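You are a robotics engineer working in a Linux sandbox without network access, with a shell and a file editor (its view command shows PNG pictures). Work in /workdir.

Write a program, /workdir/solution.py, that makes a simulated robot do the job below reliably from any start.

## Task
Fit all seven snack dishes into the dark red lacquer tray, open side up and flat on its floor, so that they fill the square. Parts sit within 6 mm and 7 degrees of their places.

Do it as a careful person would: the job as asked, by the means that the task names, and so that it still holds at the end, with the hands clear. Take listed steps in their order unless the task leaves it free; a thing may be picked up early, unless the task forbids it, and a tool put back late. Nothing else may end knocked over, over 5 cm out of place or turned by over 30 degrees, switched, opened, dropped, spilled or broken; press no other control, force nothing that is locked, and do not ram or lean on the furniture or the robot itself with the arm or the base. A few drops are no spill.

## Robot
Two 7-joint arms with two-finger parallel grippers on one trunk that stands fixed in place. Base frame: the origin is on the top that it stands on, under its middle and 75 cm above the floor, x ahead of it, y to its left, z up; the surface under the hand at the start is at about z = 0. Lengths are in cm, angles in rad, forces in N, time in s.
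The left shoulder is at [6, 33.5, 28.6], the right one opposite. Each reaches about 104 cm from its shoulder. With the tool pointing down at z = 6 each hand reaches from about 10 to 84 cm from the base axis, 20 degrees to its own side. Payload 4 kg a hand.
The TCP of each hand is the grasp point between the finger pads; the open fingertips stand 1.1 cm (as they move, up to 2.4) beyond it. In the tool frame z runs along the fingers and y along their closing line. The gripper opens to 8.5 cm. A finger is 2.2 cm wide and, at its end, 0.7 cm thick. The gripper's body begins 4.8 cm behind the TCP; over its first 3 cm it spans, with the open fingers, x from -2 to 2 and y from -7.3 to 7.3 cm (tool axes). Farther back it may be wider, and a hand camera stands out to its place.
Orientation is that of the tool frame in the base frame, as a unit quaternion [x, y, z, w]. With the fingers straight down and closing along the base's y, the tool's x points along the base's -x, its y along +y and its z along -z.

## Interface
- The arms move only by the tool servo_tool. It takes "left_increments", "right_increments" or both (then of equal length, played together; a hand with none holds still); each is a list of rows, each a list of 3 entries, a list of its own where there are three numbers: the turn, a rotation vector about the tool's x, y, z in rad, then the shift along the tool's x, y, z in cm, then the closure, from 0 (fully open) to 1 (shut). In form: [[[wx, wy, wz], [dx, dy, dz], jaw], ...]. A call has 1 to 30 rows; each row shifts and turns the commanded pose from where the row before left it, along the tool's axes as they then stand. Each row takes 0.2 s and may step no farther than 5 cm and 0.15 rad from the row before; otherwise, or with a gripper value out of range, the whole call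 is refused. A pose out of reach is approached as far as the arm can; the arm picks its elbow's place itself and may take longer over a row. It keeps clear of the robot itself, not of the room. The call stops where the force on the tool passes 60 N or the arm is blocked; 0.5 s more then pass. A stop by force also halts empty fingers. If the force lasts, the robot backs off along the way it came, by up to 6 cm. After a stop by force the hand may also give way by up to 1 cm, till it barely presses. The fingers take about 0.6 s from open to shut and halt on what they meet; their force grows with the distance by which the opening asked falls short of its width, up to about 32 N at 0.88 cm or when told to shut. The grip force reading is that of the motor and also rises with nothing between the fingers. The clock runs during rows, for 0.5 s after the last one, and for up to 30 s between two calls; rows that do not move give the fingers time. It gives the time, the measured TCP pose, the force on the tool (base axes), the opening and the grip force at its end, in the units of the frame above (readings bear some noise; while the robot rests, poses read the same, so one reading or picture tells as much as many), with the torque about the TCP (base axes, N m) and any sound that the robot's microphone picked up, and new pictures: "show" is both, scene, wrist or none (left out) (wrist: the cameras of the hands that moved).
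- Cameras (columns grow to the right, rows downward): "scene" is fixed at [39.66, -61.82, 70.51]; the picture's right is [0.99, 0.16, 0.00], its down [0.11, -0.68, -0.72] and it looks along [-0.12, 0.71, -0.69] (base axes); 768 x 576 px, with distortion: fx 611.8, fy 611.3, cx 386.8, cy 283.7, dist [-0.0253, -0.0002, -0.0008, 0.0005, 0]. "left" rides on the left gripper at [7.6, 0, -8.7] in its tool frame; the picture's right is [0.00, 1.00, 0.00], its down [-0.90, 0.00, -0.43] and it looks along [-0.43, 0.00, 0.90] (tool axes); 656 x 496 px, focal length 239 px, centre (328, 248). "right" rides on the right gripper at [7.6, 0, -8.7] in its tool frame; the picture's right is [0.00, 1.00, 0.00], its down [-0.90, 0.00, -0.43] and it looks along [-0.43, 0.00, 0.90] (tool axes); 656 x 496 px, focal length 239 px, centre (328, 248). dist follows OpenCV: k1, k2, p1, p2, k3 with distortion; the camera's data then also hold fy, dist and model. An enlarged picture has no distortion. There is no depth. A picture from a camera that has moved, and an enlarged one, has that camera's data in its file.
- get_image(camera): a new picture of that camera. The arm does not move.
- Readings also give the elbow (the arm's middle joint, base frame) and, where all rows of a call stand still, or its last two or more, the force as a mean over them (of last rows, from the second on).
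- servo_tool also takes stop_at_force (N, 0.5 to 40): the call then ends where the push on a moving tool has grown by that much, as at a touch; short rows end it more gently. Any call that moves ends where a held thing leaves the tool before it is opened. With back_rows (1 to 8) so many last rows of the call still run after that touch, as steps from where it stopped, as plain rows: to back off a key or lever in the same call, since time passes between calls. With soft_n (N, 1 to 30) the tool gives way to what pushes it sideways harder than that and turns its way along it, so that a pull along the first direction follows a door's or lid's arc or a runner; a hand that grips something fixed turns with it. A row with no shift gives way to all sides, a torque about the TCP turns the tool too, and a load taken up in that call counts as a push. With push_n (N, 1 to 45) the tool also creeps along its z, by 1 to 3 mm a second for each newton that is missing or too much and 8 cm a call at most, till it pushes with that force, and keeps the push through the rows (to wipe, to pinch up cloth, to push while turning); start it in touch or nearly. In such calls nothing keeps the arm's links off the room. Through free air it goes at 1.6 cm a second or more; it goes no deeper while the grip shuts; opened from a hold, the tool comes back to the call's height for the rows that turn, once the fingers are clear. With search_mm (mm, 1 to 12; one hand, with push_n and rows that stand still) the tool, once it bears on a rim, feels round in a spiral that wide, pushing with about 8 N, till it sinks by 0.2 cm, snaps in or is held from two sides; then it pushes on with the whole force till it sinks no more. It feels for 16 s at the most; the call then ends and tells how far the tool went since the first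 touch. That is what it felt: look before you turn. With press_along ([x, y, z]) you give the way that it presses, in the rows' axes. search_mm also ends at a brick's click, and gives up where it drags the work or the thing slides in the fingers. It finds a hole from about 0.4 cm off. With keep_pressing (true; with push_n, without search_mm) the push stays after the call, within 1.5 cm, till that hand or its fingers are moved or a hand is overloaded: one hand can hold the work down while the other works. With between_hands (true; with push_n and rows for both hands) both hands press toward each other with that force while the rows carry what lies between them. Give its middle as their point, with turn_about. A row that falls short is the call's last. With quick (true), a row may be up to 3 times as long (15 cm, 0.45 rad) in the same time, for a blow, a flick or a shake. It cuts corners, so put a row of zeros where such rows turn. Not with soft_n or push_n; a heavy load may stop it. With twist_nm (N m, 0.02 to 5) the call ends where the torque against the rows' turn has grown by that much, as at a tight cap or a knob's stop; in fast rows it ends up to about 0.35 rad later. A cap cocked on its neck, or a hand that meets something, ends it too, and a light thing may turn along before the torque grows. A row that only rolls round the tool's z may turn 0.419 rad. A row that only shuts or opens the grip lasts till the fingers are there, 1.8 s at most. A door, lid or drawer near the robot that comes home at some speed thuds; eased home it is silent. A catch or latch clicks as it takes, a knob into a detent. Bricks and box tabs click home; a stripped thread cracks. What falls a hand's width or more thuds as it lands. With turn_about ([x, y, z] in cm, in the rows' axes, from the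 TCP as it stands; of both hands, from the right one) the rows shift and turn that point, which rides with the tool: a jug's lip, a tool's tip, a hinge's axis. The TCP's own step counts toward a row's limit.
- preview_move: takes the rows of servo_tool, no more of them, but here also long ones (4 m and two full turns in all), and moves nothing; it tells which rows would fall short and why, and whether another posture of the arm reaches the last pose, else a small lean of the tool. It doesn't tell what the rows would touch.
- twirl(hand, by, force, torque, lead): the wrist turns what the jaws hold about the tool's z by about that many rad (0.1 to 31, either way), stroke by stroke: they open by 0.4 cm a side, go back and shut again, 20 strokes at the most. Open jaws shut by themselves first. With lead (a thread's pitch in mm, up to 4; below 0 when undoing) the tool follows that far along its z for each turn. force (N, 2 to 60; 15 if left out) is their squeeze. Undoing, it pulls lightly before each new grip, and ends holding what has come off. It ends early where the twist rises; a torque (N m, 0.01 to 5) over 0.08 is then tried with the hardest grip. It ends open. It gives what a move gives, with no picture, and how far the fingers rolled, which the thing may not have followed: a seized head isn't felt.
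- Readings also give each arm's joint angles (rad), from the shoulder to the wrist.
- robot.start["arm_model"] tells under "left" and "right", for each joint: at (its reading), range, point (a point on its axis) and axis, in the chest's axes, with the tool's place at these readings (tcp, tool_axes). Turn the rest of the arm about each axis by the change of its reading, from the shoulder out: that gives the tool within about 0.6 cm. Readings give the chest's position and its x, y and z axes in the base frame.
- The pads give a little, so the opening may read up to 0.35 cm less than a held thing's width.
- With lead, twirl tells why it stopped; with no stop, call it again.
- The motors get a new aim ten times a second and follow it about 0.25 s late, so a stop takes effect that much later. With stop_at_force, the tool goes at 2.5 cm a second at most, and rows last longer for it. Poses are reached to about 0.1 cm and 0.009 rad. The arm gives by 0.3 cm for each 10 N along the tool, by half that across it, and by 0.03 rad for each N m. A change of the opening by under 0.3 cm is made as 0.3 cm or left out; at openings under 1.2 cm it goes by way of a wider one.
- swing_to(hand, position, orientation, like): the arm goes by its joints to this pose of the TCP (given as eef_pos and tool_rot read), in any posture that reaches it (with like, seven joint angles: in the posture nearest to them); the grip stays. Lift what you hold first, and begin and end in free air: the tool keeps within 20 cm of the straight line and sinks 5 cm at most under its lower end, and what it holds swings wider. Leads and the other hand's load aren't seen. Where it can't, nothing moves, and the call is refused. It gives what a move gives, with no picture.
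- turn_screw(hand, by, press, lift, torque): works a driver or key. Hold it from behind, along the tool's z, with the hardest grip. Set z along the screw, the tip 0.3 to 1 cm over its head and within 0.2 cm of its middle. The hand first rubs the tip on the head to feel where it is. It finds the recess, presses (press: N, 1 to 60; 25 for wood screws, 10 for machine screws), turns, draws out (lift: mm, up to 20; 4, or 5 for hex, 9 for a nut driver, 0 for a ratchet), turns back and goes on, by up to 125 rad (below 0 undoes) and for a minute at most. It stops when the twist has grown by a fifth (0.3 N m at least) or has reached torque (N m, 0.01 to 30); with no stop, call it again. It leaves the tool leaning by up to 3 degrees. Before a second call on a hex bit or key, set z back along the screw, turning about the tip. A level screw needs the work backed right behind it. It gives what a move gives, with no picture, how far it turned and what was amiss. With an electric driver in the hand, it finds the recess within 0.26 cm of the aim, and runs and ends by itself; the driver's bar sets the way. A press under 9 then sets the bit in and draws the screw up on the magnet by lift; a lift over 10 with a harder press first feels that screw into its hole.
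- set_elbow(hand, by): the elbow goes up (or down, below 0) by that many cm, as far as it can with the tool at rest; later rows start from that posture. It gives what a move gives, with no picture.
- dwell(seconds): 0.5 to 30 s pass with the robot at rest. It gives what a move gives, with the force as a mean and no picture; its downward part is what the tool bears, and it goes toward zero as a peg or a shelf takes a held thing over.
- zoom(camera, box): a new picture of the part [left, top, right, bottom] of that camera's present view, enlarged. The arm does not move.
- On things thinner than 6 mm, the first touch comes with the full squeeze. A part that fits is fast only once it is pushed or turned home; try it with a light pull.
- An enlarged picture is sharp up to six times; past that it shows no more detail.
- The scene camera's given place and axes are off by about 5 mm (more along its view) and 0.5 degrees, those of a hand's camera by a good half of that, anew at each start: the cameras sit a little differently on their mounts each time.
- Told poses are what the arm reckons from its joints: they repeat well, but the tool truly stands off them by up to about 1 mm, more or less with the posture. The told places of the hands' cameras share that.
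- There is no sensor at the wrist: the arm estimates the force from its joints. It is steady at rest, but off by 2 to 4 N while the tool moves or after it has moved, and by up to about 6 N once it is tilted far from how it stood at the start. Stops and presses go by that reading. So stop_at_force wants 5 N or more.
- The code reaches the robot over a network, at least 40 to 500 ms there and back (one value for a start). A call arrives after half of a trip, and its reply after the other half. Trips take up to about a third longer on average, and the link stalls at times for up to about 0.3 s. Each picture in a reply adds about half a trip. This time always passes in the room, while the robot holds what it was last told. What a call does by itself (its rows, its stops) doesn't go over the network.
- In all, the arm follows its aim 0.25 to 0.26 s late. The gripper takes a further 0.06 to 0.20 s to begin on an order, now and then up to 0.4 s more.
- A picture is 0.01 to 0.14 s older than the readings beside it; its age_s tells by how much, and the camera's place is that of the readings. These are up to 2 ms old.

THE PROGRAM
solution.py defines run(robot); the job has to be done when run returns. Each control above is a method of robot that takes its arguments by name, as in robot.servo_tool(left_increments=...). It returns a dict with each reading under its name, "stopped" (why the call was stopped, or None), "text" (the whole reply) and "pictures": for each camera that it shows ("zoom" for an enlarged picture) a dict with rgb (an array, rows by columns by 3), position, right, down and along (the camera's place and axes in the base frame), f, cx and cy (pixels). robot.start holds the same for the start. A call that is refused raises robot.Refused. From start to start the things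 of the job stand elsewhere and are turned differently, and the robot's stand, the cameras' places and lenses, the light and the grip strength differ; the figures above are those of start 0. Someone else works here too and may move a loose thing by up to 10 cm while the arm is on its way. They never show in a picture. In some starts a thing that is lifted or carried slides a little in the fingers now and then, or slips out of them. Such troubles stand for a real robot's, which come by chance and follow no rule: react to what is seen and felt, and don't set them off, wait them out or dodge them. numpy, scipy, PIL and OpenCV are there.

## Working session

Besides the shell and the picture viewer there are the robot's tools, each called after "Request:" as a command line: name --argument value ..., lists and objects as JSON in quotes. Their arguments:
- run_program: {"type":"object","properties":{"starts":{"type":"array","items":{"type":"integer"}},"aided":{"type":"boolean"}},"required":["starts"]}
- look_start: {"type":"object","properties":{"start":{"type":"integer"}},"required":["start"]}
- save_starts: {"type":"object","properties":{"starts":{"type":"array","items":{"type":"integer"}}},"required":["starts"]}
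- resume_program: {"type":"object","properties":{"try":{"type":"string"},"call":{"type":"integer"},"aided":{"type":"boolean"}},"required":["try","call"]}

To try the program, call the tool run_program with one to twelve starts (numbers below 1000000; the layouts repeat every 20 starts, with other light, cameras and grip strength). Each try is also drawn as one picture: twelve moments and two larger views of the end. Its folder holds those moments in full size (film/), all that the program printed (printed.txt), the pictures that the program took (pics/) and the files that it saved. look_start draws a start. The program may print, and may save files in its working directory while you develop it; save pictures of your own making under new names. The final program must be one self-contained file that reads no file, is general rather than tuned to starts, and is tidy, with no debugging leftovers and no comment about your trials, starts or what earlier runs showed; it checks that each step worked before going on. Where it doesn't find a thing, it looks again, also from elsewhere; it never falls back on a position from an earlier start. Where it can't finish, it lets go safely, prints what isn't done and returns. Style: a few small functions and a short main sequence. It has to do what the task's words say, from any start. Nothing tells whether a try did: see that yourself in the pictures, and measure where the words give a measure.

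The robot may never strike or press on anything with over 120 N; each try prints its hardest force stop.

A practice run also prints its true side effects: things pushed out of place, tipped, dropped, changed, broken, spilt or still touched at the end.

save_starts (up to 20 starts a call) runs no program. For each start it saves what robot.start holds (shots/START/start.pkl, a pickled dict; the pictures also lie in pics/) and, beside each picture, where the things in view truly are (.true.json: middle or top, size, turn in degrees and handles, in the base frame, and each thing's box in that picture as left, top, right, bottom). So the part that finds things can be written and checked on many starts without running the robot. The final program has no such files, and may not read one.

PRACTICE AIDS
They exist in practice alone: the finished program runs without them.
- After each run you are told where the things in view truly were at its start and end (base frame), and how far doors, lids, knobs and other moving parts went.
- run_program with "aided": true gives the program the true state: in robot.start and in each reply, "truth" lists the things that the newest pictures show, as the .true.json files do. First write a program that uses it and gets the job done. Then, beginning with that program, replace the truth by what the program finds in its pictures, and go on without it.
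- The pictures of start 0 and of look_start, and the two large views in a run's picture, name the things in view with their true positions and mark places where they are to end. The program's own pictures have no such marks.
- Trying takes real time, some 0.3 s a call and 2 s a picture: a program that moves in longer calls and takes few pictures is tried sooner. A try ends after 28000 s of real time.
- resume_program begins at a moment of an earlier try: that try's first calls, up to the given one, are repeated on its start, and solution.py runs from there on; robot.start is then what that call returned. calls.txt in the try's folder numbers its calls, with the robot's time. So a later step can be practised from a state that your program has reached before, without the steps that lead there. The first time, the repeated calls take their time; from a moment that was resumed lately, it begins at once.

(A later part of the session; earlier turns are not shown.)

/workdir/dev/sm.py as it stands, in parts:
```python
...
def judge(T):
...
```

Request:
run_program --starts '[300,301,302,303,304,305,306,307,308,309,310,311]'

```text
start 300: the program ran to its end; ended at 361 s after 227 calls; force stops 0; side effects: none; picture: runs/021_start300/film.png
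truly, at the start (base frame, cm): lacquer tray middle [29.1, -4.3, 0.9], turned -88.0 degrees; large triangular dish middle [40.6, 15.1, 1.4], turned 9.0 degrees; large triangular dish middle [47.3, 34.0, 1.4], turned 155.0 degrees; small triangular dish middle [11.4, -15.5, 1.4], turned -21.0 degrees; square dish middle [31.8, -23.3, 1.4], turned 134.0 degrees; small triangular dish middle [57.3, -14.0, 1.4], turned -105.0 degrees; slanted dish middle [60.2, 7.1, 1.4], turned 106.0 degrees; medium triangular dish middle [47.1, -8.8, 1.4], turned -85.0 degrees; red hot pot middle [35.7, -40.5, 3.2], turned 0.0 degrees
truly, at the end (base frame, cm): lacquer tray middle [29.1, -4.3, 0.9], turned -88.0 degrees; large triangular dish middle [23.6, -4.5, 2.1], turned -88.0 degrees; large triangular dish middle [28.9, 1.2, 2.1], turned -178.0 degrees; small triangular dish middle [24.1, -12.5, 2.1], turned 3.0 degrees; square dish middle [29.4, -9.5, 2.1], turned 137.0 degrees; small triangular dish middle [32.0, -4.2, 2.1], turned 92.0 degrees; slanted dish middle [37.0, -1.5, 2.1], turned -88.0 degrees; medium triangular dish middle [37.0, -11.9, 2.1], turned -133.0 degrees; red hot pot middle [35.7, -40.5, 3.2], turned 0.0 degrees
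Done: all seven dishes sit in the tray.

start 301: the program ran to its end; ended at 340 s after 213 calls; force stops 0; side effects: none; picture: runs/021_start301/film.png
truly, at the start (base frame, cm): lacquer tray middle [31.7, -3.5, 0.9], turned -90.0 degrees; large triangular dish middle [34.3, 19.8, 1.4], turned 1.0 degrees; large triangular dish middle [48.8, 31.4, 1.4], turned -180.0 degrees; small triangular dish middle [22.6, -23.7, 1.4], turned -133.0 degrees; square dish middle [44.1, -22.7, 1.4], turned -107.0 degrees; small triangular dish middle [59.3, -22.3, 1.4], turned -19.0 degrees; slanted dish middle [58.3, 13.2, 1.4], turned -172.0 degrees; medium triangular dish middle [54.6, -0.5, 1.4], turned -180.0 degrees; red hot pot middle [35.7, -40.5, 3.2], turned 0.0 degrees
truly, at the end (base frame, cm): lacquer tray middle [31.7, -3.5, 0.9], turned -90.0 degrees; large triangular dish middle [31.9, 2.1, 2.1], turned 180.0 degrees; large triangular dish middle [37.3, -3.6, 2.1], turned 90.0 degrees; small triangular dish middle [23.8, 1.8, 2.1], turned -90.0 degrees; square dish middle [26.6, -3.6, 2.1], turned 45.0 degrees; small triangular dish middle [31.9, -6.4, 2.1], turned 0.0 degrees; slanted dish middle [34.5, -11.6, 2.1], turned 180.0 degrees; medium triangular dish middle [24.1, -11.4, 2.1], turned 135.0 degrees
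A small dish has slipped from the fingers and is sought.
Done: all seven dishes sit in the tray.

start 302: the program ran to its end; ended at 255 s after 177 calls; force stops 0; side effects: none; picture: runs/021_start302/film.png
truly, at the start (base frame, cm): lacquer tray middle [21.0, -3.5, 0.9], turned -90.0 degrees; large triangular dish middle [27.2, 15.6, 1.4], turned -5.0 degrees; large triangular dish middle [27.4, 35.4, 1.4], turned -71.0 degrees; small triangular dish middle [-1.5, -14.5, 1.4], turned 24.0 degrees; square dish middle [26.2, -23.1, 1.4], turned -121.0 degrees; small triangular dish middle [51.0, -19.8, 1.4], turned 105.0 degrees; slanted dish middle [46.6, 16.5, 1.4], turned 138.0 degrees; medium triangular dish middle [46.8, -2.1, 1.4], turned -178.0 degrees; red hot pot middle [25.7, -40.5, 3.2], turned 0.0 degrees
truly, at the end (base frame, cm): lacquer tray middle [21.0, -3.5, 0.9], turned -90.0 degrees; large triangular dish middle [15.6, -3.5, 2.1], turned -90.0 degrees; large triangular dish middle [21.0, 2.0, 2.1], turned -179.0 degrees; small triangular dish middle [24.0, -3.5, 2.1], turned 90.0 degrees; square dish middle [21.3, -8.9, 2.1], turned 135.0 degrees; small triangular dish middle [15.9, -11.7, 2.1], turned 1.0 degrees; slanted dish middle [29.1, -0.9, 2.1], turned -90.0 degrees; medium triangular dish middle [29.0, -11.2, 2.1], turned -134.0 degrees; red hot pot middle [25.7, -40.5, 3.2], turned 0.0 degrees
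Done: all seven dishes sit in the tray.

start 303: the program ran to its end; ended at 290 s after 183 calls; force stops 0; side effects: none; picture: runs/021_start303/film.png
truly, at the start (base frame, cm): lacquer tray middle [34.3, -3.9, 0.9], turned -85.0 degrees; large triangular dish middle [22.6, 22.5, 1.4], turned 64.0 degrees; large triangular dish middle [48.8, 26.5, 1.4], turned -15.0 degrees; small triangular dish middle [10.7, -12.9, 1.4], turned -103.0 degrees; square dish middle [32.5, -23.5, 1.4], turned -63.0 degrees; small triangular dish middle [55.6, 1.4, 1.4], turned -115.0 degrees; slanted dish middle [40.9, 13.4, 1.4], turned -177.0 degrees; medium triangular dish middle [57.1, -17.8, 1.4], turned 35.0 degrees; red hot pot middle [35.7, -40.5, 3.2], turned 0.0 degrees
truly, at the end (base frame, cm): lacquer tray middle [34.3, -3.9, 0.9], turned -85.0 degrees; large triangular dish middle [34.9, -9.4, 2.1], turned 5.0 degrees; large triangular dish middle [28.9, -4.5, 2.1], turned -85.0 degrees; small triangular dish middle [42.8, -8.3, 2.1], turned 96.0 degrees; square dish middle [39.5, -3.4, 2.1], turned -130.0 degrees; small triangular dish middle [34.0, -1.1, 2.1], turned -175.0 degrees; slanted dish middle [31.0, 3.8, 2.1], turned -174.0 degrees; medium triangular dish middle [41.4, 4.5, 2.1], turned -40.0 degrees
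Done: all seven dishes sit in the tray.

start 304: the program ran to its end; ended at 357 s after 201 calls; force stops 0; side effects: none; picture: runs/021_start304/film.png
truly, at the start (base frame, cm): lacquer tray middle [20.5, -4.5, 0.9], turned -87.0 degrees; large triangular dish middle [16.7, 17.9, 1.4], turned -7.0 degrees; large triangular dish middle [26.9, 35.6, 1.4], turned -5.0 degrees; small triangular dish middle [2.8, -12.2, 1.4], turned -47.0 degrees; square dish middle [33.0, -23.9, 1.4], turned -67.0 degrees; small triangular dish middle [50.0, -16.9, 1.4], turned -143.0 degrees; slanted dish middle [37.7, 21.5, 1.4], turned 23.0 degrees; medium triangular dish middle [48.9, 0.5, 1.4], turned 7.0 degrees; red hot pot middle [25.7, -40.5, 3.2], turned 0.0 degrees
truly, at the end (base frame, cm): lacquer tray middle [20.5, -4.5, 0.9], turned -87.0 degrees; large triangular dish middle [15.1, -4.7, 2.1], turned -87.0 degrees; large triangular dish middle [20.3, 1.0, 2.1], turned -177.0 degrees; small triangular dish middle [15.6, -12.9, 2.1], turned 3.0 degrees; square dish middle [20.8, -9.8, 2.1], turned -132.0 degrees; small triangular dish middle [23.4, -4.3, 2.1], turned 93.0 degrees; slanted dish middle [28.4, -1.5, 2.1], turned 93.0 degrees; medium triangular dish middle [28.7, -11.9, 2.1], turned -132.0 degrees; red hot pot middle [25.7, -40.5, 3.2], turned 0.0 degrees
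A large dish has slipped from the fingers and is sought.
Done: all seven dishes sit in the tray.

start 305: the program ran to its end; ended at 264 s after 179 calls; force stops 0; side effects: none; picture: runs/021_start305/film.png
truly, at the start (base frame, cm): lacquer tray middle [31.3, -3.6, 0.9], turned -88.0 degrees; large triangular dish middle [30.0, 16.2, 1.4], turned 4.0 degrees; large triangular dish middle [27.4, 30.4, 1.4], turned -172.0 degrees; small triangular dish middle [11.7, -9.0, 1.4], turned -166.0 degrees; square dish middle [41.7, -22.8, 1.4], turned -151.0 degrees; small triangular dish middle [60.3, -19.8, 1.4], turned -132.0 degrees; slanted dish middle [54.2, 11.3, 1.4], turned -60.0 degrees; medium triangular dish middle [56.1, -2.7, 1.4], turned 21.0 degrees; red hot pot middle [35.7, -40.5, 3.2], turned 0.0 degrees
truly, at the end (base frame, cm): lacquer tray middle [31.3, -3.6, 0.9], turned -88.0 degrees; large triangular dish middle [36.9, -3.5, 2.1], turned 92.0 degrees; large triangular dish middle [31.7, -9.0, 2.1], turned 2.0 degrees; small triangular dish middle [28.7, -3.6, 2.1], turned -88.0 degrees; square dish middle [31.4, 1.8, 2.1], turned 138.0 degrees; small triangular dish middle [36.4, 4.8, 2.1], turned -178.0 degrees; slanted dish middle [23.6, -6.6, 2.1], turned -88.0 degrees; medium triangular dish middle [23.3, 4.0, 2.1], turned 47.0 degrees; red hot pot middle [35.7, -40.5, 3.2], turned 0.0 degrees
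Done: all seven dishes sit in the tray.

start 306: the program ran to its end; ended at 265 s after 179 calls; force stops 0; side effects: none; picture: runs/021_start306/film.png
truly, at the start (base frame, cm): lacquer tray middle [33.3, 0.9, 0.9], turned -85.0 degrees; large triangular dish middle [27.6, 23.3, 1.4], turned -13.0 degrees; large triangular dish middle [57.2, 23.7, 1.4], turned -107.0 degrees; small triangular dish middle [22.9, -18.5, 1.4], turned 44.0 degrees; square dish middle [37.7, -19.0, 1.4], turned -97.0 degrees; small triangular dish middle [51.6, -17.8, 1.4], turned 21.0 degrees; slanted dish middle [64.2, -6.0, 1.4], turned 93.0 degrees; medium triangular dish middle [51.9, -3.4, 1.4], turned 89.0 degrees; red hot pot middle [35.7, -35.5, 3.2], turned 0.0 degrees
truly, at the end (base frame, cm): lacquer tray middle [33.3, 0.9, 0.9], turned -85.0 degrees; large triangular dish middle [33.0, 6.4, 2.1], turned -174.0 degrees; large triangular dish middle [38.9, 1.4, 2.1], turned 96.0 degrees; small triangular dish middle [33.6, -1.9, 2.1], turned 6.0 degrees; square dish middle [28.2, 0.5, 2.1], turned 51.0 degrees; small triangular dish middle [24.9, 5.5, 2.1], turned -84.0 degrees; slanted dish middle [36.8, -6.7, 2.1], turned 6.0 degrees; medium triangular dish middle [26.4, -7.6, 2.1], turned 141.0 degrees; red hot pot middle [35.7, -35.5, 3.2], turned 0.0 degrees
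Done: all seven dishes sit in the tray.

start 307: the program ran to its end; ended at 284 s after 180 calls; force stops 0; side effects: none; picture: runs/021_start307/film.png
truly, at the start (base frame, cm): lacquer tray middle [21.4, -2.5, 0.9], turned -89.0 degrees; large triangular dish middle [21.2, 19.4, 1.4], turned 3.0 degrees; large triangular dish middle [25.0, 34.0, 1.4], turned 16.0 degrees; small triangular dish middle [3.8, -13.0, 1.4], turned -44.0 degrees; square dish middle [27.7, -21.8, 1.4], turned 128.0 degrees; small triangular dish middle [42.3, -4.8, 1.4], turned 11.0 degrees; slanted dish middle [43.0, 11.9, 1.4], turned -139.0 degrees; medium triangular dish middle [56.6, -8.1, 1.4], turned -92.0 degrees; red hot pot middle [25.7, -40.5, 3.2], turned 0.0 degrees
truly, at the end (base frame, cm): lacquer tray middle [21.4, -2.5, 0.9], turned -89.0 degrees; large triangular dish middle [15.9, -2.4, 2.1], turned -88.0 degrees; large triangular dish middle [21.4, 3.2, 2.1], turned -179.0 degrees; small triangular dish middle [16.2, -10.7, 2.1], turned 2.0 degrees; square dish middle [21.5, -7.9, 2.1], turned 137.0 degrees; small triangular dish middle [24.1, -2.6, 2.1], turned 92.0 degrees; slanted dish middle [29.2, 0.1, 2.1], turned -88.0 degrees; medium triangular dish middle [29.5, -10.0, 2.1], turned -133.0 degrees; red hot pot middle [25.7, -40.5, 3.2], turned 0.0 degrees
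Done: all seven dishes sit in the tray.

start 308: the program ran to its end; ended at 230 s after 175 calls; force stops 0; side effects: none; picture: runs/021_start308/film.png
truly, at the start (base frame, cm): lacquer tray middle [31.1, 0.6, 0.9], turned -97.0 degrees; large triangular dish middle [23.7, 30.6, 1.4], turned 103.0 degrees; large triangular dish middle [58.4, 18.0, 1.4], turned -13.0 degrees; small triangular dish middle [13.3, -18.2, 1.4], turned 61.0 degrees; square dish middle [34.3, -19.4, 1.4], turned 22.0 degrees; small triangular dish middle [46.8, -19.1, 1.4], turned -108.0 degrees; slanted dish middle [49.3, -4.5, 1.4], turned -95.0 degrees; medium triangular dish middle [59.6, -13.0, 1.4], turned 108.0 degrees; red hot pot middle [35.7, -40.5, 3.2], turned 0.0 degrees; fuel cup middle [49.7, -53.5, 1.9], turned 90.0 degrees
truly, at the end (base frame, cm): lacquer tray middle [31.1, 0.6, 0.9], turned -97.0 degrees; large triangular dish middle [31.9, 6.0, 2.1], turned 173.0 degrees; large triangular dish middle [36.7, -0.2, 2.1], turned 83.0 degrees; small triangular dish middle [30.8, -2.3, 2.1], turned -7.0 degrees; square dish middle [25.8, 1.1, 2.1], turned -52.0 degrees; small triangular dish middle [23.7, 6.8, 2.1], turned -97.0 degrees; slanted dish middle [33.0, -7.7, 2.1], turned -6.0 degrees; medium triangular dish middle [22.5, -6.2, 2.1], turned 128.0 degrees
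Done: all seven dishes sit in the tray.

start 309: the program ran to its end; ended at 237 s after 174 calls; force stops 0; side effects: none; picture: runs/021_start309/film.png
truly, at the start (base frame, cm): lacquer tray middle [29.3, -1.0, 0.9], turned -92.0 degrees; large triangular dish middle [23.3, 24.5, 1.4], turned 86.0 degrees; large triangular dish middle [50.3, 28.4, 1.4], turned -113.0 degrees; small triangular dish middle [17.7, -23.0, 1.4], turned 123.0 degrees; square dish middle [38.9, -21.4, 1.4], turned 123.0 degrees; small triangular dish middle [55.2, -9.9, 1.4], turned -102.0 degrees; slanted dish middle [49.5, 4.8, 1.4], turned -83.0 degrees; medium triangular dish middle [61.1, 9.0, 1.4], turned -59.0 degrees; red hot pot middle [35.7, -40.5, 3.2], turned 0.0 degrees
truly, at the end (base frame, cm): lacquer tray middle [29.3, -1.0, 0.9], turned -92.0 degrees; large triangular dish middle [29.4, 4.5, 2.1], turned 177.0 degrees; large triangular dish middle [23.8, -0.8, 2.1], turned -92.0 degrees; small triangular dish middle [32.2, -1.1, 2.1], turned 88.0 degrees; square dish middle [29.2, -6.5, 2.1], turned 43.0 degrees; small triangular dish middle [23.6, -9.0, 2.1], turned -2.0 degrees; slanted dish middle [37.4, 1.2, 2.1], turned 88.0 degrees; medium triangular dish middle [36.8, -9.2, 2.1], turned -137.0 degrees; red hot pot middle [35.7, -40.5, 3.2], turned 0.0 degrees
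Done: all seven dishes sit in the tray.

start 310: the program ran to its end; ended at 317 s after 231 calls; force stops 0; side effects: none; picture: runs/021_start310/film.png
truly, at the start (base frame, cm): lacquer tray middle [18.7, -3.0, 0.9], turned -94.0 degrees; large triangular dish middle [20.4, 18.1, 1.4], turned -6.0 degrees; large triangular dish middle [22.8, 34.3, 1.4], turned 178.0 degrees; small triangular dish middle [17.4, -24.0, 1.4], turned 69.0 degrees; square dish middle [29.1, -20.8, 1.4], turned -83.0 degrees; small triangular dish middle [42.5, -24.6, 1.4], turned 102.0 degrees; slanted dish middle [38.3, 20.2, 1.4], turned -86.0 degrees; medium triangular dish middle [41.8, -1.4, 1.4], turned 118.0 degrees; red hot pot middle [25.7, -40.5, 3.2], turned 0.0 degrees
truly, at the end (base frame, cm): lacquer tray middle [18.7, -3.0, 0.9], turned -94.0 degrees; large triangular dish middle [19.1, 2.4, 2.1], turned 176.0 degrees; large triangular dish middle [13.2, -2.6, 2.1], turned -94.0 degrees; small triangular dish middle [12.8, -10.7, 2.1], turned -3.0 degrees; square dish middle [18.3, -8.1, 2.1], turned -48.0 degrees; small triangular dish middle [21.5, -3.1, 2.1], turned 86.0 degrees; slanted dish middle [26.7, -0.9, 2.1], turned 86.0 degrees; medium triangular dish middle [25.8, -11.2, 2.1], turned -139.0 degrees; red hot pot middle [25.7, -40.5, 3.2], turned 0.0 degrees
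A medium dish has slipped from the fingers and is sought.
A slanted dish has slipped from the fingers and is sought.
A slanted dish has slipped from the fingers and is sought.
Done: all seven dishes sit in the tray.

start 311: the program ran to its end; ended at 252 s after 187 calls; force stops 0; side effects: none; picture: runs/021_start311/film.png
truly, at the start (base frame, cm): lacquer tray middle [33.4, -3.6, 0.9], turned 91.0 degrees; large triangular dish middle [30.3, 15.7, 1.4], turned 4.0 degrees; large triangular dish middle [36.4, 33.3, 1.4], turned -56.0 degrees; small triangular dish middle [11.5, -11.9, 1.4], turned -116.0 degrees; square dish middle [42.1, -25.0, 1.4], turned 1.0 degrees; small triangular dish middle [57.7, -17.5, 1.4], turned -75.0 degrees; slanted dish middle [59.9, 18.8, 1.4], turned -162.0 degrees; medium triangular dish middle [57.1, 2.5, 1.4], turned -108.0 degrees; red hot pot middle [35.7, -40.5, 3.2], turned 0.0 degrees
truly, at the end (base frame, cm): lacquer tray middle [33.4, -3.6, 0.9], turned 91.0 degrees; large triangular dish middle [33.5, -9.1, 2.1], turned 1.0 degrees; large triangular dish middle [27.8, -3.8, 2.1], turned -89.0 degrees; small triangular dish middle [33.2, -1.0, 2.1], turned -179.0 degrees; square dish middle [38.7, -3.4, 2.1], turned 136.0 degrees; small triangular dish middle [41.7, -8.7, 2.1], turned 91.0 degrees; slanted dish middle [30.5, 4.3, 2.1], turned 1.0 degrees; medium triangular dish middle [41.1, 4.4, 2.1], turned -44.0 degrees; red hot pot middle [35.7, -40.5, 3.2], turned 0.0 degrees
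Done: all seven dishes sit in the tray.
```

```bash
cd /workdir/dev; ls ../runs/021_start310; cat ../runs/021_start310/printed.txt | cut -c1-200; sed -n '/def judge/,/^[a-z]/p' sm.py
```

```text
calls.txt
film
film.png
pics
printed.txt
solution.py
A medium dish has slipped from the fingers and is sought.
A slanted dish has slipped from the fingers and is sought.
A slanted dish has slipped from the fingers and is sought.
Done: all seven dishes sit in the tray.
def judge(T):
    T=[t for t in T if 'dish' in t['name'] or 'tray' in t['name']]
    P=[(truepose(t),t) for t in T]; tray=[p for (s,p),t in P if s is TRAY][0]; best=None
    for q in range(4):
        tr=tray@frame(yaw=q*np.pi/2); rows=[]
        for (s,p),t in P:
            if s is TRAY: continue
            es=[difference(tr@frame(*seat[:2,3]/SPREAD,.7,heading(seat)),p) for sh,seats in SLOTS if sh is s for seat in seats]
            e=min(es,key=lambda e:norm(e[:3])+abs(e[5])); rows.append((norm(e[:2]),abs(np.degrees(e[5])),abs(e[2]),t.get('tilt',0)))
        m=np.max(rows,0)
        if best is None or m[0]<best[0]: best=m
    return best,len(P)-1
if __name__=='__main__':
```

View /workdir/runs/021_start310/film.png

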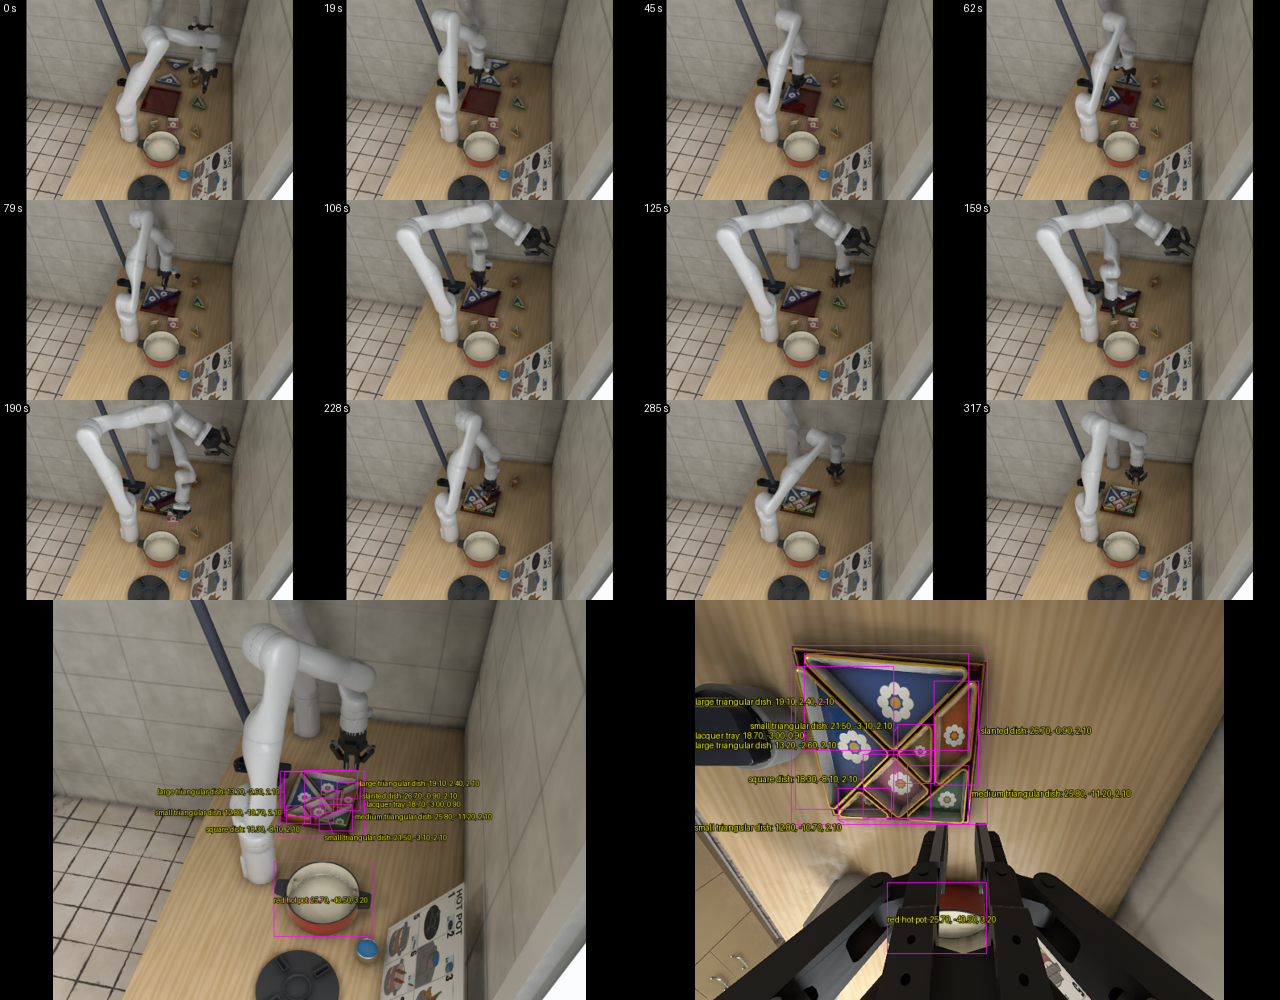

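```bash
cd /workdir/dev; cat > ends.txt <<'E'
300 29.1 -4.3 -88 23.6 -4.5 -88 28.9 1.2 -178 24.1 -12.5 3 29.4 -9.5 137 32.0 -4.2 92 37.0 -1.5 -88 37.0 -11.9 -133
301 31.7 -3.5 -90 31.9 2.1 180 37.3 -3.6 90 23.8 1.8 -90 26.6 -3.6 45 31.9 -6.4 0 34.5 -11.6 180 24.1 -11.4 135
302 21.0 -3.5 -90 15.6 -3.5 -90 21.0 2.0 -179 24.0 -3.5 90 21.3 -8.9 135 15.9 -11.7 1 29.1 -0.9 -90 29.0 -11.2 -134
303 34.3 -3.9 -85 34.9 -9.4 5 28.9 -4.5 -85 42.8 -8.3 96 39.5 -3.4 -130 34.0 -1.1 -175 31.0 3.8 -174 41.4 4.5 -40
304 20.5 -4.5 -87 15.1 -4.7 -87 20.3 1.0 -177 15.6 -12.9 3 20.8 -9.8 -132 23.4 -4.3 93 28.4 -1.5 93 28.7 -11.9 -132
305 31.3 -3.6 -88 36.9 -3.5 92 31.7 -9.0 2 28.7 -3.6 -88 31.4 1.8 138 36.4 4.8 -178 23.6 -6.6 -88 23.3 4.0 47
306 33.3 0.9 -85 33.0 6.4 -174 38.9 1.4 96 33.6 -1.9 6 28.2 0.5 51 24.9 5.5 -84 36.8 -6.7 6 26.4 -7.6 141
307 21.4 -2.5 -89 15.9 -2.4 -88 21.4 3.2 -179 16.2 -10.7 2 21.5 -7.9 137 24.1 -2.6 92 29.2 0.1 -88 29.5 -10.0 -133
308 31.1 0.6 -97 31.9 6.0 173 36.7 -0.2 83 30.8 -2.3 -7 25.8 1.1 -52 23.7 6.8 -97 33.0 -7.7 -6 22.5 -6.2 128
309 29.3 -1.0 -92 29.4 4.5 177 23.8 -0.8 -92 32.2 -1.1 88 29.2 -6.5 43 23.6 -9.0 -2 37.4 1.2 88 36.8 -9.2 -137
310 18.7 -3.0 -94 19.1 2.4 176 13.2 -2.6 -94 12.8 -10.7 -3 18.3 -8.1 -48 21.5 -3.1 86 26.7 -0.9 86 25.8 -11.2 -139
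311 33.4 -3.6 91 33.5 -9.1 1 27.8 -3.8 -89 33.2 -1.0 -179 38.7 -3.4 136 41.7 -8.7 91 30.5 4.3 1 41.1 4.4 -44
E
cat > je.py <<'E'
from sm import *
N=['lacquer tray','large dish','large dish','small dish','square dish','small dish','slanted dish','medium dish']
for l in open('ends.txt'):
    v=[float(x) for x in l.split()]
    T=[dict(name=n,centre=[v[1+3*i],v[2+3*i],.9 if i==0 else 2.1],yaw=v[3+3*i]) for i,n in enumerate(N)]
    m,n=judge(T); print(int(v[0]),'%.2f cm %.1f deg'%tuple(m[:2]))
E
python3 je.py
```

```text
300 0.21 cm 1.0 deg
301 0.36 cm 0.0 deg
302 0.36 cm 1.0 deg
303 0.20 cm 1.0 deg
304 0.25 cm 0.0 deg
305 0.35 cm 1.0 deg
306 0.26 cm 1.0 deg
307 0.35 cm 1.0 deg
308 0.36 cm 1.0 deg
309 0.32 cm 1.0 deg
310 0.19 cm 1.0 deg
311 0.26 cm 0.0 deg
```

Request:
run_program --starts '[312,313,314,315,316,317,318,319,420,422,424,430]'

```text
start 312: the program ran to its end; ended at 296 s after 184 calls; force stops 0; side effects: none; picture: runs/022_start312/film.png
truly, at the start (base frame, cm): lacquer tray middle [26.7, 6.5, 0.9], turned -90.0 degrees; large triangular dish middle [18.9, 30.3, 1.4], turned -84.0 degrees; large triangular dish middle [34.6, 31.1, 1.4], turned -68.0 degrees; small triangular dish middle [25.2, -16.0, 1.4], turned 170.0 degrees; square dish middle [35.0, -13.8, 1.4], turned -82.0 degrees; small triangular dish middle [45.6, -2.2, 1.4], turned -87.0 degrees; slanted dish middle [55.3, 20.4, 1.4], turned -138.0 degrees; medium triangular dish middle [58.1, 3.8, 1.4], turned -8.0 degrees; red hot pot middle [30.7, -30.5, 3.2], turned 0.0 degrees
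truly, at the end (base frame, cm): lacquer tray middle [26.7, 6.5, 0.9], turned -90.0 degrees; large triangular dish middle [26.7, 11.9, 2.1], turned 180.0 degrees; large triangular dish middle [32.2, 6.5, 2.1], turned 90.0 degrees; small triangular dish middle [26.7, 3.6, 2.1], turned 0.0 degrees; square dish middle [21.5, 6.6, 2.1], turned -135.0 degrees; small triangular dish middle [18.6, 11.7, 2.1], turned -90.0 degrees; slanted dish middle [29.4, -1.5, 2.1], turned 0.0 degrees; medium triangular dish middle [19.0, -1.3, 2.1], turned 135.0 degrees; red hot pot middle [30.7, -30.5, 3.2], turned 0.0 degrees
Done: all seven dishes sit in the tray.

start 313: the program ran to its end; ended at 299 s after 198 calls; force stops 0; side effects: none; picture: runs/022_start313/film.png
truly, at the start (base frame, cm): lacquer tray middle [27.6, 7.1, 0.9], turned -92.0 degrees; large triangular dish middle [22.3, 28.7, 1.4], turned -14.0 degrees; large triangular dish middle [44.2, 38.5, 1.4], turned -56.0 degrees; small triangular dish middle [10.2, -13.7, 1.4], turned 136.0 degrees; square dish middle [39.9, -13.4, 1.4], turned 43.0 degrees; small triangular dish middle [51.7, -9.5, 1.4], turned 92.0 degrees; slanted dish middle [61.6, 21.6, 1.4], turned -121.0 degrees; medium triangular dish middle [61.4, 5.9, 1.4], turned -132.0 degrees; red hot pot middle [35.7, -30.5, 3.2], turned 0.0 degrees; fuel cup middle [49.7, -43.5, 1.9], turned 90.0 degrees
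truly, at the end (base frame, cm): lacquer tray middle [27.6, 7.1, 0.9], turned -92.0 degrees; large triangular dish middle [27.7, 12.5, 2.1], turned 178.0 degrees; large triangular dish middle [22.3, 7.3, 2.1], turned -92.0 degrees; small triangular dish middle [30.5, 7.2, 2.1], turned 89.0 degrees; square dish middle [27.6, 1.8, 2.1], turned -46.0 degrees; small triangular dish middle [22.0, -0.8, 2.1], turned -1.0 degrees; slanted dish middle [35.7, 9.5, 2.1], turned 89.0 degrees; medium triangular dish middle [35.1, -0.9, 2.1], turned -137.0 degrees; red hot pot middle [35.7, -30.5, 3.2], turned 0.0 degrees
Done: all seven dishes sit in the tray.

start 314: the program ran to its end; ended at 294 s after 191 calls; force stops 0; side effects: none; picture: runs/022_start314/film.png
truly, at the start (base frame, cm): lacquer tray middle [29.7, -2.1, 0.9], turned -92.0 degrees; large triangular dish middle [26.4, 16.5, 1.4], turned 177.0 degrees; large triangular dish middle [41.9, 34.0, 1.4], turned 129.0 degrees; small triangular dish middle [11.6, -19.8, 1.4], turned 10.0 degrees; square dish middle [33.3, -23.7, 1.4], turned -53.0 degrees; small triangular dish middle [54.5, -8.5, 1.4], turned -144.0 degrees; slanted dish middle [53.4, 14.4, 1.4], turned -80.0 degrees; medium triangular dish middle [61.5, 1.9, 1.4], turned -6.0 degrees; red hot pot middle [35.7, -40.5, 3.2], turned 0.0 degrees
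truly, at the end (base frame, cm): lacquer tray middle [29.7, -2.1, 0.9], turned -92.0 degrees; large triangular dish middle [24.1, -1.8, 2.1], turned -92.0 degrees; large triangular dish middle [30.0, 3.4, 2.1], turned 178.0 degrees; small triangular dish middle [24.2, -9.9, 2.1], turned -2.0 degrees; square dish middle [29.7, -7.3, 2.1], turned -47.0 degrees; small triangular dish middle [32.7, -2.1, 2.1], turned 88.0 degrees; slanted dish middle [37.8, 0.2, 2.1], turned 89.0 degrees; medium triangular dish middle [37.1, -10.2, 2.1], turned -137.0 degrees; red hot pot middle [35.7, -40.5, 3.2], turned 0.0 degrees
Done: all seven dishes sit in the tray.

start 315: the program ran to its end; ended at 287 s after 199 calls; force stops 0; side effects: none; picture: runs/022_start315/film.png
truly, at the start (base frame, cm): lacquer tray middle [30.3, -4.1, 0.9], turned -87.0 degrees; large triangular dish middle [30.4, 17.4, 1.4], turned -171.0 degrees; large triangular dish middle [45.5, 35.2, 1.4], turned -11.0 degrees; small triangular dish middle [11.5, -11.9, 1.4], turned -156.0 degrees; square dish middle [31.3, -24.2, 1.4], turned -80.0 degrees; small triangular dish middle [53.7, -23.5, 1.4], turned -141.0 degrees; slanted dish middle [48.6, 22.6, 1.4], turned 11.0 degrees; medium triangular dish middle [55.5, -10.0, 1.4], turned 32.0 degrees; red hot pot middle [30.7, -40.5, 3.2], turned 0.0 degrees
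truly, at the end (base frame, cm): lacquer tray middle [30.3, -4.1, 0.9], turned -87.0 degrees; large triangular dish middle [35.8, -3.8, 2.1], turned 93.0 degrees; large triangular dish middle [30.9, -9.7, 2.1], turned 3.0 degrees; small triangular dish middle [27.4, -4.4, 2.1], turned -87.0 degrees; square dish middle [30.1, 1.0, 2.1], turned -42.0 degrees; small triangular dish middle [35.1, 4.3, 2.1], turned -176.0 degrees; slanted dish middle [22.6, -7.3, 2.1], turned -86.0 degrees; medium triangular dish middle [22.0, 3.2, 2.1], turned 48.0 degrees
Done: all seven dishes sit in the tray.

start 316: the program ran to its end; ended at 314 s after 194 calls; force stops 0; side effects: none; picture: runs/022_start316/film.png
truly, at the start (base frame, cm): lacquer tray middle [22.9, -3.3, 0.9], turned -89.0 degrees; large triangular dish middle [19.5, 17.3, 1.4], turned 1.0 degrees; large triangular dish middle [32.2, 33.2, 1.4], turned 3.0 degrees; small triangular dish middle [17.0, -21.7, 1.4], turned 125.0 degrees; square dish middle [34.0, -22.6, 1.4], turned -87.0 degrees; small triangular dish middle [45.6, -26.7, 1.4], turned 170.0 degrees; slanted dish middle [45.9, 3.4, 1.4], turned -176.0 degrees; medium triangular dish middle [45.2, -9.2, 1.4], turned -136.0 degrees; red hot pot middle [25.7, -40.5, 3.2], turned 0.0 degrees
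truly, at the end (base frame, cm): lacquer tray middle [22.9, -3.3, 0.9], turned -89.0 degrees; large triangular dish middle [28.6, -3.2, 2.1], turned 91.0 degrees; large triangular dish middle [23.0, 2.2, 2.1], turned -179.0 degrees; small triangular dish middle [23.1, -6.1, 2.1], turned 1.0 degrees; square dish middle [17.7, -3.4, 2.1], turned 45.0 degrees; small triangular dish middle [14.8, 2.0, 2.1], turned -89.0 degrees; slanted dish middle [25.7, -11.2, 2.1], turned 1.0 degrees; medium triangular dish middle [15.3, -11.2, 2.1], turned 136.0 degrees; red hot pot middle [25.7, -40.5, 3.2], turned 0.0 degrees
Done: all seven dishes sit in the tray.

start 317: the program ran to its end; ended at 270 s after 187 calls; force stops 0; side effects: none; picture: runs/022_start317/film.png
truly, at the start (base frame, cm): lacquer tray middle [27.4, 26.5, 0.9], turned -92.0 degrees; large triangular dish middle [18.5, 52.1, 1.4], turned -4.0 degrees; large triangular dish middle [39.9, 60.7, 1.4], turned -12.0 degrees; small triangular dish middle [13.4, 5.4, 1.4], turned 157.0 degrees; square dish middle [33.3, 7.4, 1.4], turned -45.0 degrees; small triangular dish middle [47.2, 7.2, 1.4], turned -17.0 degrees; slanted dish middle [55.2, 43.4, 1.4], turned 11.0 degrees; medium triangular dish middle [54.8, 30.9, 1.4], turned -108.0 degrees; red hot pot middle [35.7, -10.5, 3.2], turned 0.0 degrees; fuel cup middle [49.7, -23.5, 1.9], turned 90.0 degrees
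truly, at the end (base frame, cm): lacquer tray middle [27.4, 26.5, 0.9], turned -92.0 degrees; large triangular dish middle [21.9, 26.6, 2.1], turned -92.0 degrees; large triangular dish middle [27.5, 31.9, 2.1], turned 178.0 degrees; small triangular dish middle [30.2, 26.5, 2.1], turned 88.0 degrees; square dish middle [27.3, 21.3, 2.1], turned -137.0 degrees; small triangular dish middle [22.0, 18.6, 2.1], turned -2.0 degrees; slanted dish middle [35.5, 28.8, 2.1], turned 88.0 degrees; medium triangular dish middle [35.0, 18.4, 2.1], turned -136.0 degrees; red hot pot middle [35.7, -10.5, 3.2], turned 0.0 degrees
Done: all seven dishes sit in the tray.

start 318: the program ran to its end; ended at 254 s after 189 calls; force stops 0; side effects: none; picture: runs/022_start318/film.png
truly, at the start (base frame, cm): lacquer tray middle [28.6, -4.9, 0.9], turned -88.0 degrees; large triangular dish middle [36.9, 16.8, 1.4], turned -6.0 degrees; large triangular dish middle [37.1, 32.2, 1.4], turned 176.0 degrees; small triangular dish middle [19.8, -24.7, 1.4], turned 143.0 degrees; square dish middle [38.7, -23.3, 1.4], turned -128.0 degrees; small triangular dish middle [49.7, -7.8, 1.4], turned -107.0 degrees; slanted dish middle [61.5, -1.5, 1.4], turned -172.0 degrees; medium triangular dish middle [61.8, -13.2, 1.4], turned 150.0 degrees; red hot pot middle [35.7, -40.5, 3.2], turned 0.0 degrees
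truly, at the end (base frame, cm): lacquer tray middle [28.6, -4.9, 0.9], turned -88.0 degrees; large triangular dish middle [23.1, -5.1, 2.1], turned -88.0 degrees; large triangular dish middle [28.7, -10.4, 2.1], turned 2.0 degrees; small triangular dish middle [28.4, -2.1, 2.1], turned -178.0 degrees; square dish middle [33.8, -4.9, 2.1], turned 48.0 degrees; small triangular dish middle [36.9, -9.9, 2.1], turned 92.0 degrees; slanted dish middle [25.6, 3.0, 2.1], turned 2.0 degrees; medium triangular dish middle [36.0, 3.2, 2.1], turned -43.0 degrees
Done: all seven dishes sit in the tray.

start 319: the program ran to its end; ended at 254 s after 189 calls; force stops 0; side effects: none; picture: runs/022_start319/film.png
truly, at the start (base frame, cm): lacquer tray middle [26.7, -3.5, 0.9], turned -90.0 degrees; large triangular dish middle [27.0, 15.4, 1.4], turned 5.0 degrees; large triangular dish middle [35.9, 33.8, 1.4], turned 31.0 degrees; small triangular dish middle [11.8, -21.5, 1.4], turned 157.0 degrees; square dish middle [29.1, -23.2, 1.4], turned 33.0 degrees; small triangular dish middle [52.6, -5.3, 1.4], turned -53.0 degrees; slanted dish middle [48.6, 8.7, 1.4], turned -100.0 degrees; medium triangular dish middle [56.6, -20.4, 1.4], turned -90.0 degrees; red hot pot middle [30.7, -40.5, 3.2], turned 0.0 degrees
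truly, at the end (base frame, cm): lacquer tray middle [26.7, -3.5, 0.9], turned -90.0 degrees; large triangular dish middle [32.3, -3.5, 2.1], turned 90.0 degrees; large triangular dish middle [26.8, -9.1, 2.1], turned 0.0 degrees; small triangular dish middle [32.2, 4.4, 2.1], turned -180.0 degrees; square dish middle [26.7, 1.6, 2.1], turned 135.0 degrees; small triangular dish middle [24.0, -3.6, 2.1], turned -90.0 degrees; slanted dish middle [18.7, -6.2, 2.1], turned 90.0 degrees; medium triangular dish middle [19.0, 4.4, 2.1], turned 44.0 degrees; red hot pot middle [30.7, -40.5, 3.2], turned 0.0 degrees
Done: all seven dishes sit in the tray.

start 420: the program ran to its end; ended at 317 s after 224 calls; force stops 0; side effects: none; picture: runs/022_start420/film.png
truly, at the start (base frame, cm): lacquer tray middle [29.1, -4.3, 0.9], turned -88.0 degrees; large triangular dish middle [40.6, 15.1, 1.4], turned 9.0 degrees; large triangular dish middle [47.3, 34.0, 1.4], turned 155.0 degrees; small triangular dish middle [11.4, -15.5, 1.4], turned -21.0 degrees; square dish middle [31.8, -23.3, 1.4], turned 134.0 degrees; small triangular dish middle [57.3, -14.0, 1.4], turned -105.0 degrees; slanted dish middle [60.2, 7.1, 1.4], turned 106.0 degrees; medium triangular dish middle [47.1, -8.8, 1.4], turned -85.0 degrees; red hot pot middle [35.7, -40.5, 3.2], turned 0.0 degrees
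truly, at the end (base frame, cm): lacquer tray middle [29.1, -4.3, 0.9], turned -88.0 degrees; large triangular dish middle [23.4, -4.7, 2.1], turned -88.0 degrees; large triangular dish middle [28.9, 1.2, 2.1], turned -178.0 degrees; small triangular dish middle [24.0, -12.6, 2.1], turned 2.0 degrees; square dish middle [29.3, -9.6, 2.1], turned 47.0 degrees; small triangular dish middle [31.9, -4.2, 2.1], turned 92.0 degrees; slanted dish middle [36.8, -1.4, 2.1], turned -88.0 degrees; medium triangular dish middle [37.1, -11.8, 2.1], turned -133.0 degrees; red hot pot middle [35.7, -40.5, 3.2], turned 0.0 degrees
Done: all seven dishes sit in the tray.

start 422: the program ran to its end; ended at 268 s after 182 calls; force stops 0; side effects: none; picture: runs/022_start422/film.png
truly, at the start (base frame, cm): lacquer tray middle [21.0, -3.5, 0.9], turned -90.0 degrees; large triangular dish middle [27.2, 15.6, 1.4], turned -5.0 degrees; large triangular dish middle [27.4, 35.4, 1.4], turned -71.0 degrees; square dish middle [26.2, -23.1, 1.4], turned -121.0 degrees; small triangular dish middle [51.0, -19.8, 1.4], turned 105.0 degrees; slanted dish middle [46.6, 16.5, 1.4], turned 138.0 degrees; medium triangular dish middle [46.8, -2.1, 1.4], turned -178.0 degrees; red hot pot middle [25.7, -40.5, 3.2], turned 0.0 degrees
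truly, at the end (base frame, cm): lacquer tray middle [21.0, -3.5, 0.9], turned -90.0 degrees; large triangular dish middle [15.6, -3.7, 2.1], turned -90.0 degrees; large triangular dish middle [20.9, 2.1, 2.1], turned -179.0 degrees; small triangular dish middle [23.8, -3.4, 2.1], turned 91.0 degrees; square dish middle [21.1, -8.8, 2.1], turned 46.0 degrees; small triangular dish middle [15.8, -11.5, 2.1], turned 0.0 degrees; slanted dish middle [28.9, -0.7, 2.1], turned 91.0 degrees; medium triangular dish middle [28.9, -11.2, 2.1], turned -134.0 degrees; red hot pot middle [25.7, -40.5, 3.2], turned 0.0 degrees
Done: all seven dishes sit in the tray.

start 424: the program ran to its end; ended at 319 s after 206 calls; force stops 0; side effects: none; picture: runs/022_start424/film.png
truly, at the start (base frame, cm): lacquer tray middle [20.5, -4.5, 0.9], turned -87.0 degrees; large triangular dish middle [16.7, 17.9, 1.4], turned -7.0 degrees; large triangular dish middle [26.9, 35.6, 1.4], turned -5.0 degrees; small triangular dish middle [2.8, -12.2, 1.4], turned -47.0 degrees; square dish middle [33.0, -23.9, 1.4], turned -67.0 degrees; small triangular dish middle [50.0, -16.9, 1.4], turned -143.0 degrees; slanted dish middle [37.7, 21.5, 1.4], turned 23.0 degrees; medium triangular dish middle [48.9, 0.5, 1.4], turned 7.0 degrees; red hot pot middle [25.7, -40.5, 3.2], turned 0.0 degrees; fuel cup middle [39.7, -53.5, 1.9], turned 90.0 degrees
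truly, at the end (base frame, cm): lacquer tray middle [20.5, -4.5, 0.9], turned -87.0 degrees; large triangular dish middle [26.1, -4.2, 2.1], turned 93.0 degrees; large triangular dish middle [20.5, 1.0, 2.1], turned -177.0 degrees; small triangular dish middle [20.8, -7.5, 2.1], turned 3.0 degrees; square dish middle [15.3, -4.9, 2.1], turned -132.0 degrees; small triangular dish middle [12.2, 0.4, 2.1], turned -87.0 degrees; slanted dish middle [23.5, -12.4, 2.1], turned 3.0 degrees; medium triangular dish middle [13.2, -12.8, 2.1], turned 138.0 degrees; red hot pot middle [25.7, -40.5, 3.2], turned 0.0 degrees
Done: all seven dishes sit in the tray.

start 430: the program ran to its end; ended at 267 s after 195 calls; force stops 0; side effects: none; picture: runs/022_start430/film.png
truly, at the start (base frame, cm): lacquer tray middle [18.7, -3.0, 0.9], turned -94.0 degrees; large triangular dish middle [20.4, 18.1, 1.4], turned -6.0 degrees; large triangular dish middle [22.8, 34.3, 1.4], turned 178.0 degrees; small triangular dish middle [17.4, -24.0, 1.4], turned 69.0 degrees; square dish middle [29.1, -20.8, 1.4], turned -83.0 degrees; small triangular dish middle [42.5, -24.6, 1.4], turned 102.0 degrees; slanted dish middle [38.3, 20.2, 1.4], turned -86.0 degrees; medium triangular dish middle [41.8, -1.4, 1.4], turned 118.0 degrees
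truly, at the end (base frame, cm): lacquer tray middle [18.7, -3.0, 0.9], turned -94.0 degrees; large triangular dish middle [19.0, 2.5, 2.1], turned 177.0 degrees; large triangular dish middle [13.1, -2.6, 2.1], turned -94.0 degrees; small triangular dish middle [21.5, -3.0, 2.1], turned 87.0 degrees; square dish middle [18.4, -8.3, 2.1], turned -49.0 degrees; small triangular dish middle [12.8, -10.7, 2.1], turned -4.0 degrees; slanted dish middle [26.6, -0.8, 2.1], turned -94.0 degrees; medium triangular dish middle [26.0, -11.3, 2.1], turned -139.0 degrees; red hot pot middle [25.7, -40.5, 3.2], turned 0.0 degrees
Done: all seven dishes sit in the tray.
```

```bash
cd /workdir/dev; cat >> ends.txt <<'E'
312 26.7 6.5 -90 26.7 11.9 180 32.2 6.5 90 26.7 3.6 0 21.5 6.6 -135 18.6 11.7 -90 29.4 -1.5 0 19.0 -1.3 135
313 27.6 7.1 -92 27.7 12.5 178 22.3 7.3 -92 30.5 7.2 89 27.6 1.8 -46 22.0 -0.8 -1 35.7 9.5 89 35.1 -0.9 -137
314 29.7 -2.1 -92 24.1 -1.8 -92 30.0 3.4 178 24.2 -9.9 -2 29.7 -7.3 -47 32.7 -2.1 88 37.8 0.2 89 37.1 -10.2 -137
315 30.3 -4.1 -87 35.8 -3.8 93 30.9 -9.7 3 27.4 -4.4 -87 30.1 1.0 -42 35.1 4.3 -176 22.6 -7.3 -86 22.0 3.2 48
316 22.9 -3.3 -89 28.6 -3.2 91 23.0 2.2 -179 23.1 -6.1 1 17.7 -3.4 45 14.8 2.0 -89 25.7 -11.2 1 15.3 -11.2 136
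317 27.4 26.5 -92 21.9 26.6 -92 27.5 31.9 178 30.2 26.5 88 27.3 21.3 -137 22.0 18.6 -2 35.5 28.8 88 35.0 18.4 -136
318 28.6 -4.9 -88 23.1 -5.1 -88 28.7 -10.4 2 28.4 -2.1 -178 33.8 -4.9 48 36.9 -9.9 92 25.6 3.0 2 36.0 3.2 -43
319 26.7 -3.5 -90 32.3 -3.5 90 26.8 -9.1 0 32.2 4.4 -180 26.7 1.6 135 24.0 -3.6 -90 18.7 -6.2 90 19.0 4.4 44
420 29.1 -4.3 -88 23.4 -4.7 -88 28.9 1.2 -178 24.0 -12.6 2 29.3 -9.6 47 31.9 -4.2 92 36.8 -1.4 -88 37.1 -11.8 -133
422 21.0 -3.5 -90 15.6 -3.7 -90 20.9 2.1 -179 23.8 -3.4 91 21.1 -8.8 46 15.8 -11.5 0 28.9 -0.7 91 28.9 -11.2 -134
424 20.5 -4.5 -87 26.1 -4.2 93 20.5 1.0 -177 20.8 -7.5 3 15.3 -4.9 -132 12.2 0.4 -87 23.5 -12.4 3 13.2 -12.8 138
430 18.7 -3.0 -94 19.0 2.5 177 13.1 -2.6 -94 21.5 -3.0 87 18.4 -8.3 -49 12.8 -10.7 -4 26.6 -0.8 -94 26.0 -11.3 -139
E
python3 je.py | tail -12; for d in ../runs/02[12]_*; do echo -n "$(basename $d) "; wc -l < $d/calls.txt; done | tr '\n' ';'
```

```text
312 0.22 cm 0.0 deg
313 0.25 cm 1.0 deg
314 0.26 cm 1.0 deg
315 0.40 cm 1.0 deg
316 0.34 cm 1.0 deg
317 0.24 cm 1.0 deg
318 0.23 cm 1.0 deg
319 0.31 cm 1.0 deg
420 0.40 cm 0.0 deg
422 0.27 cm 1.0 deg
424 0.31 cm 0.0 deg
430 0.25 cm 1.0 deg
021_start300 227;021_start301 213;021_start302 177;021_start303 183;021_start304 201;021_start305 179;021_start306 179;021_start307 180;021_start308 175;021_start309 174;021_start310 231;021_start311 187;022_start312 184;022_start313 198;022_start314 191;022_start315 199;022_start316 194;022_start317 187;022_start318 189;022_start319 189;022_start420 224;022_start422 182;022_start424 206;022_start430 195;
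```

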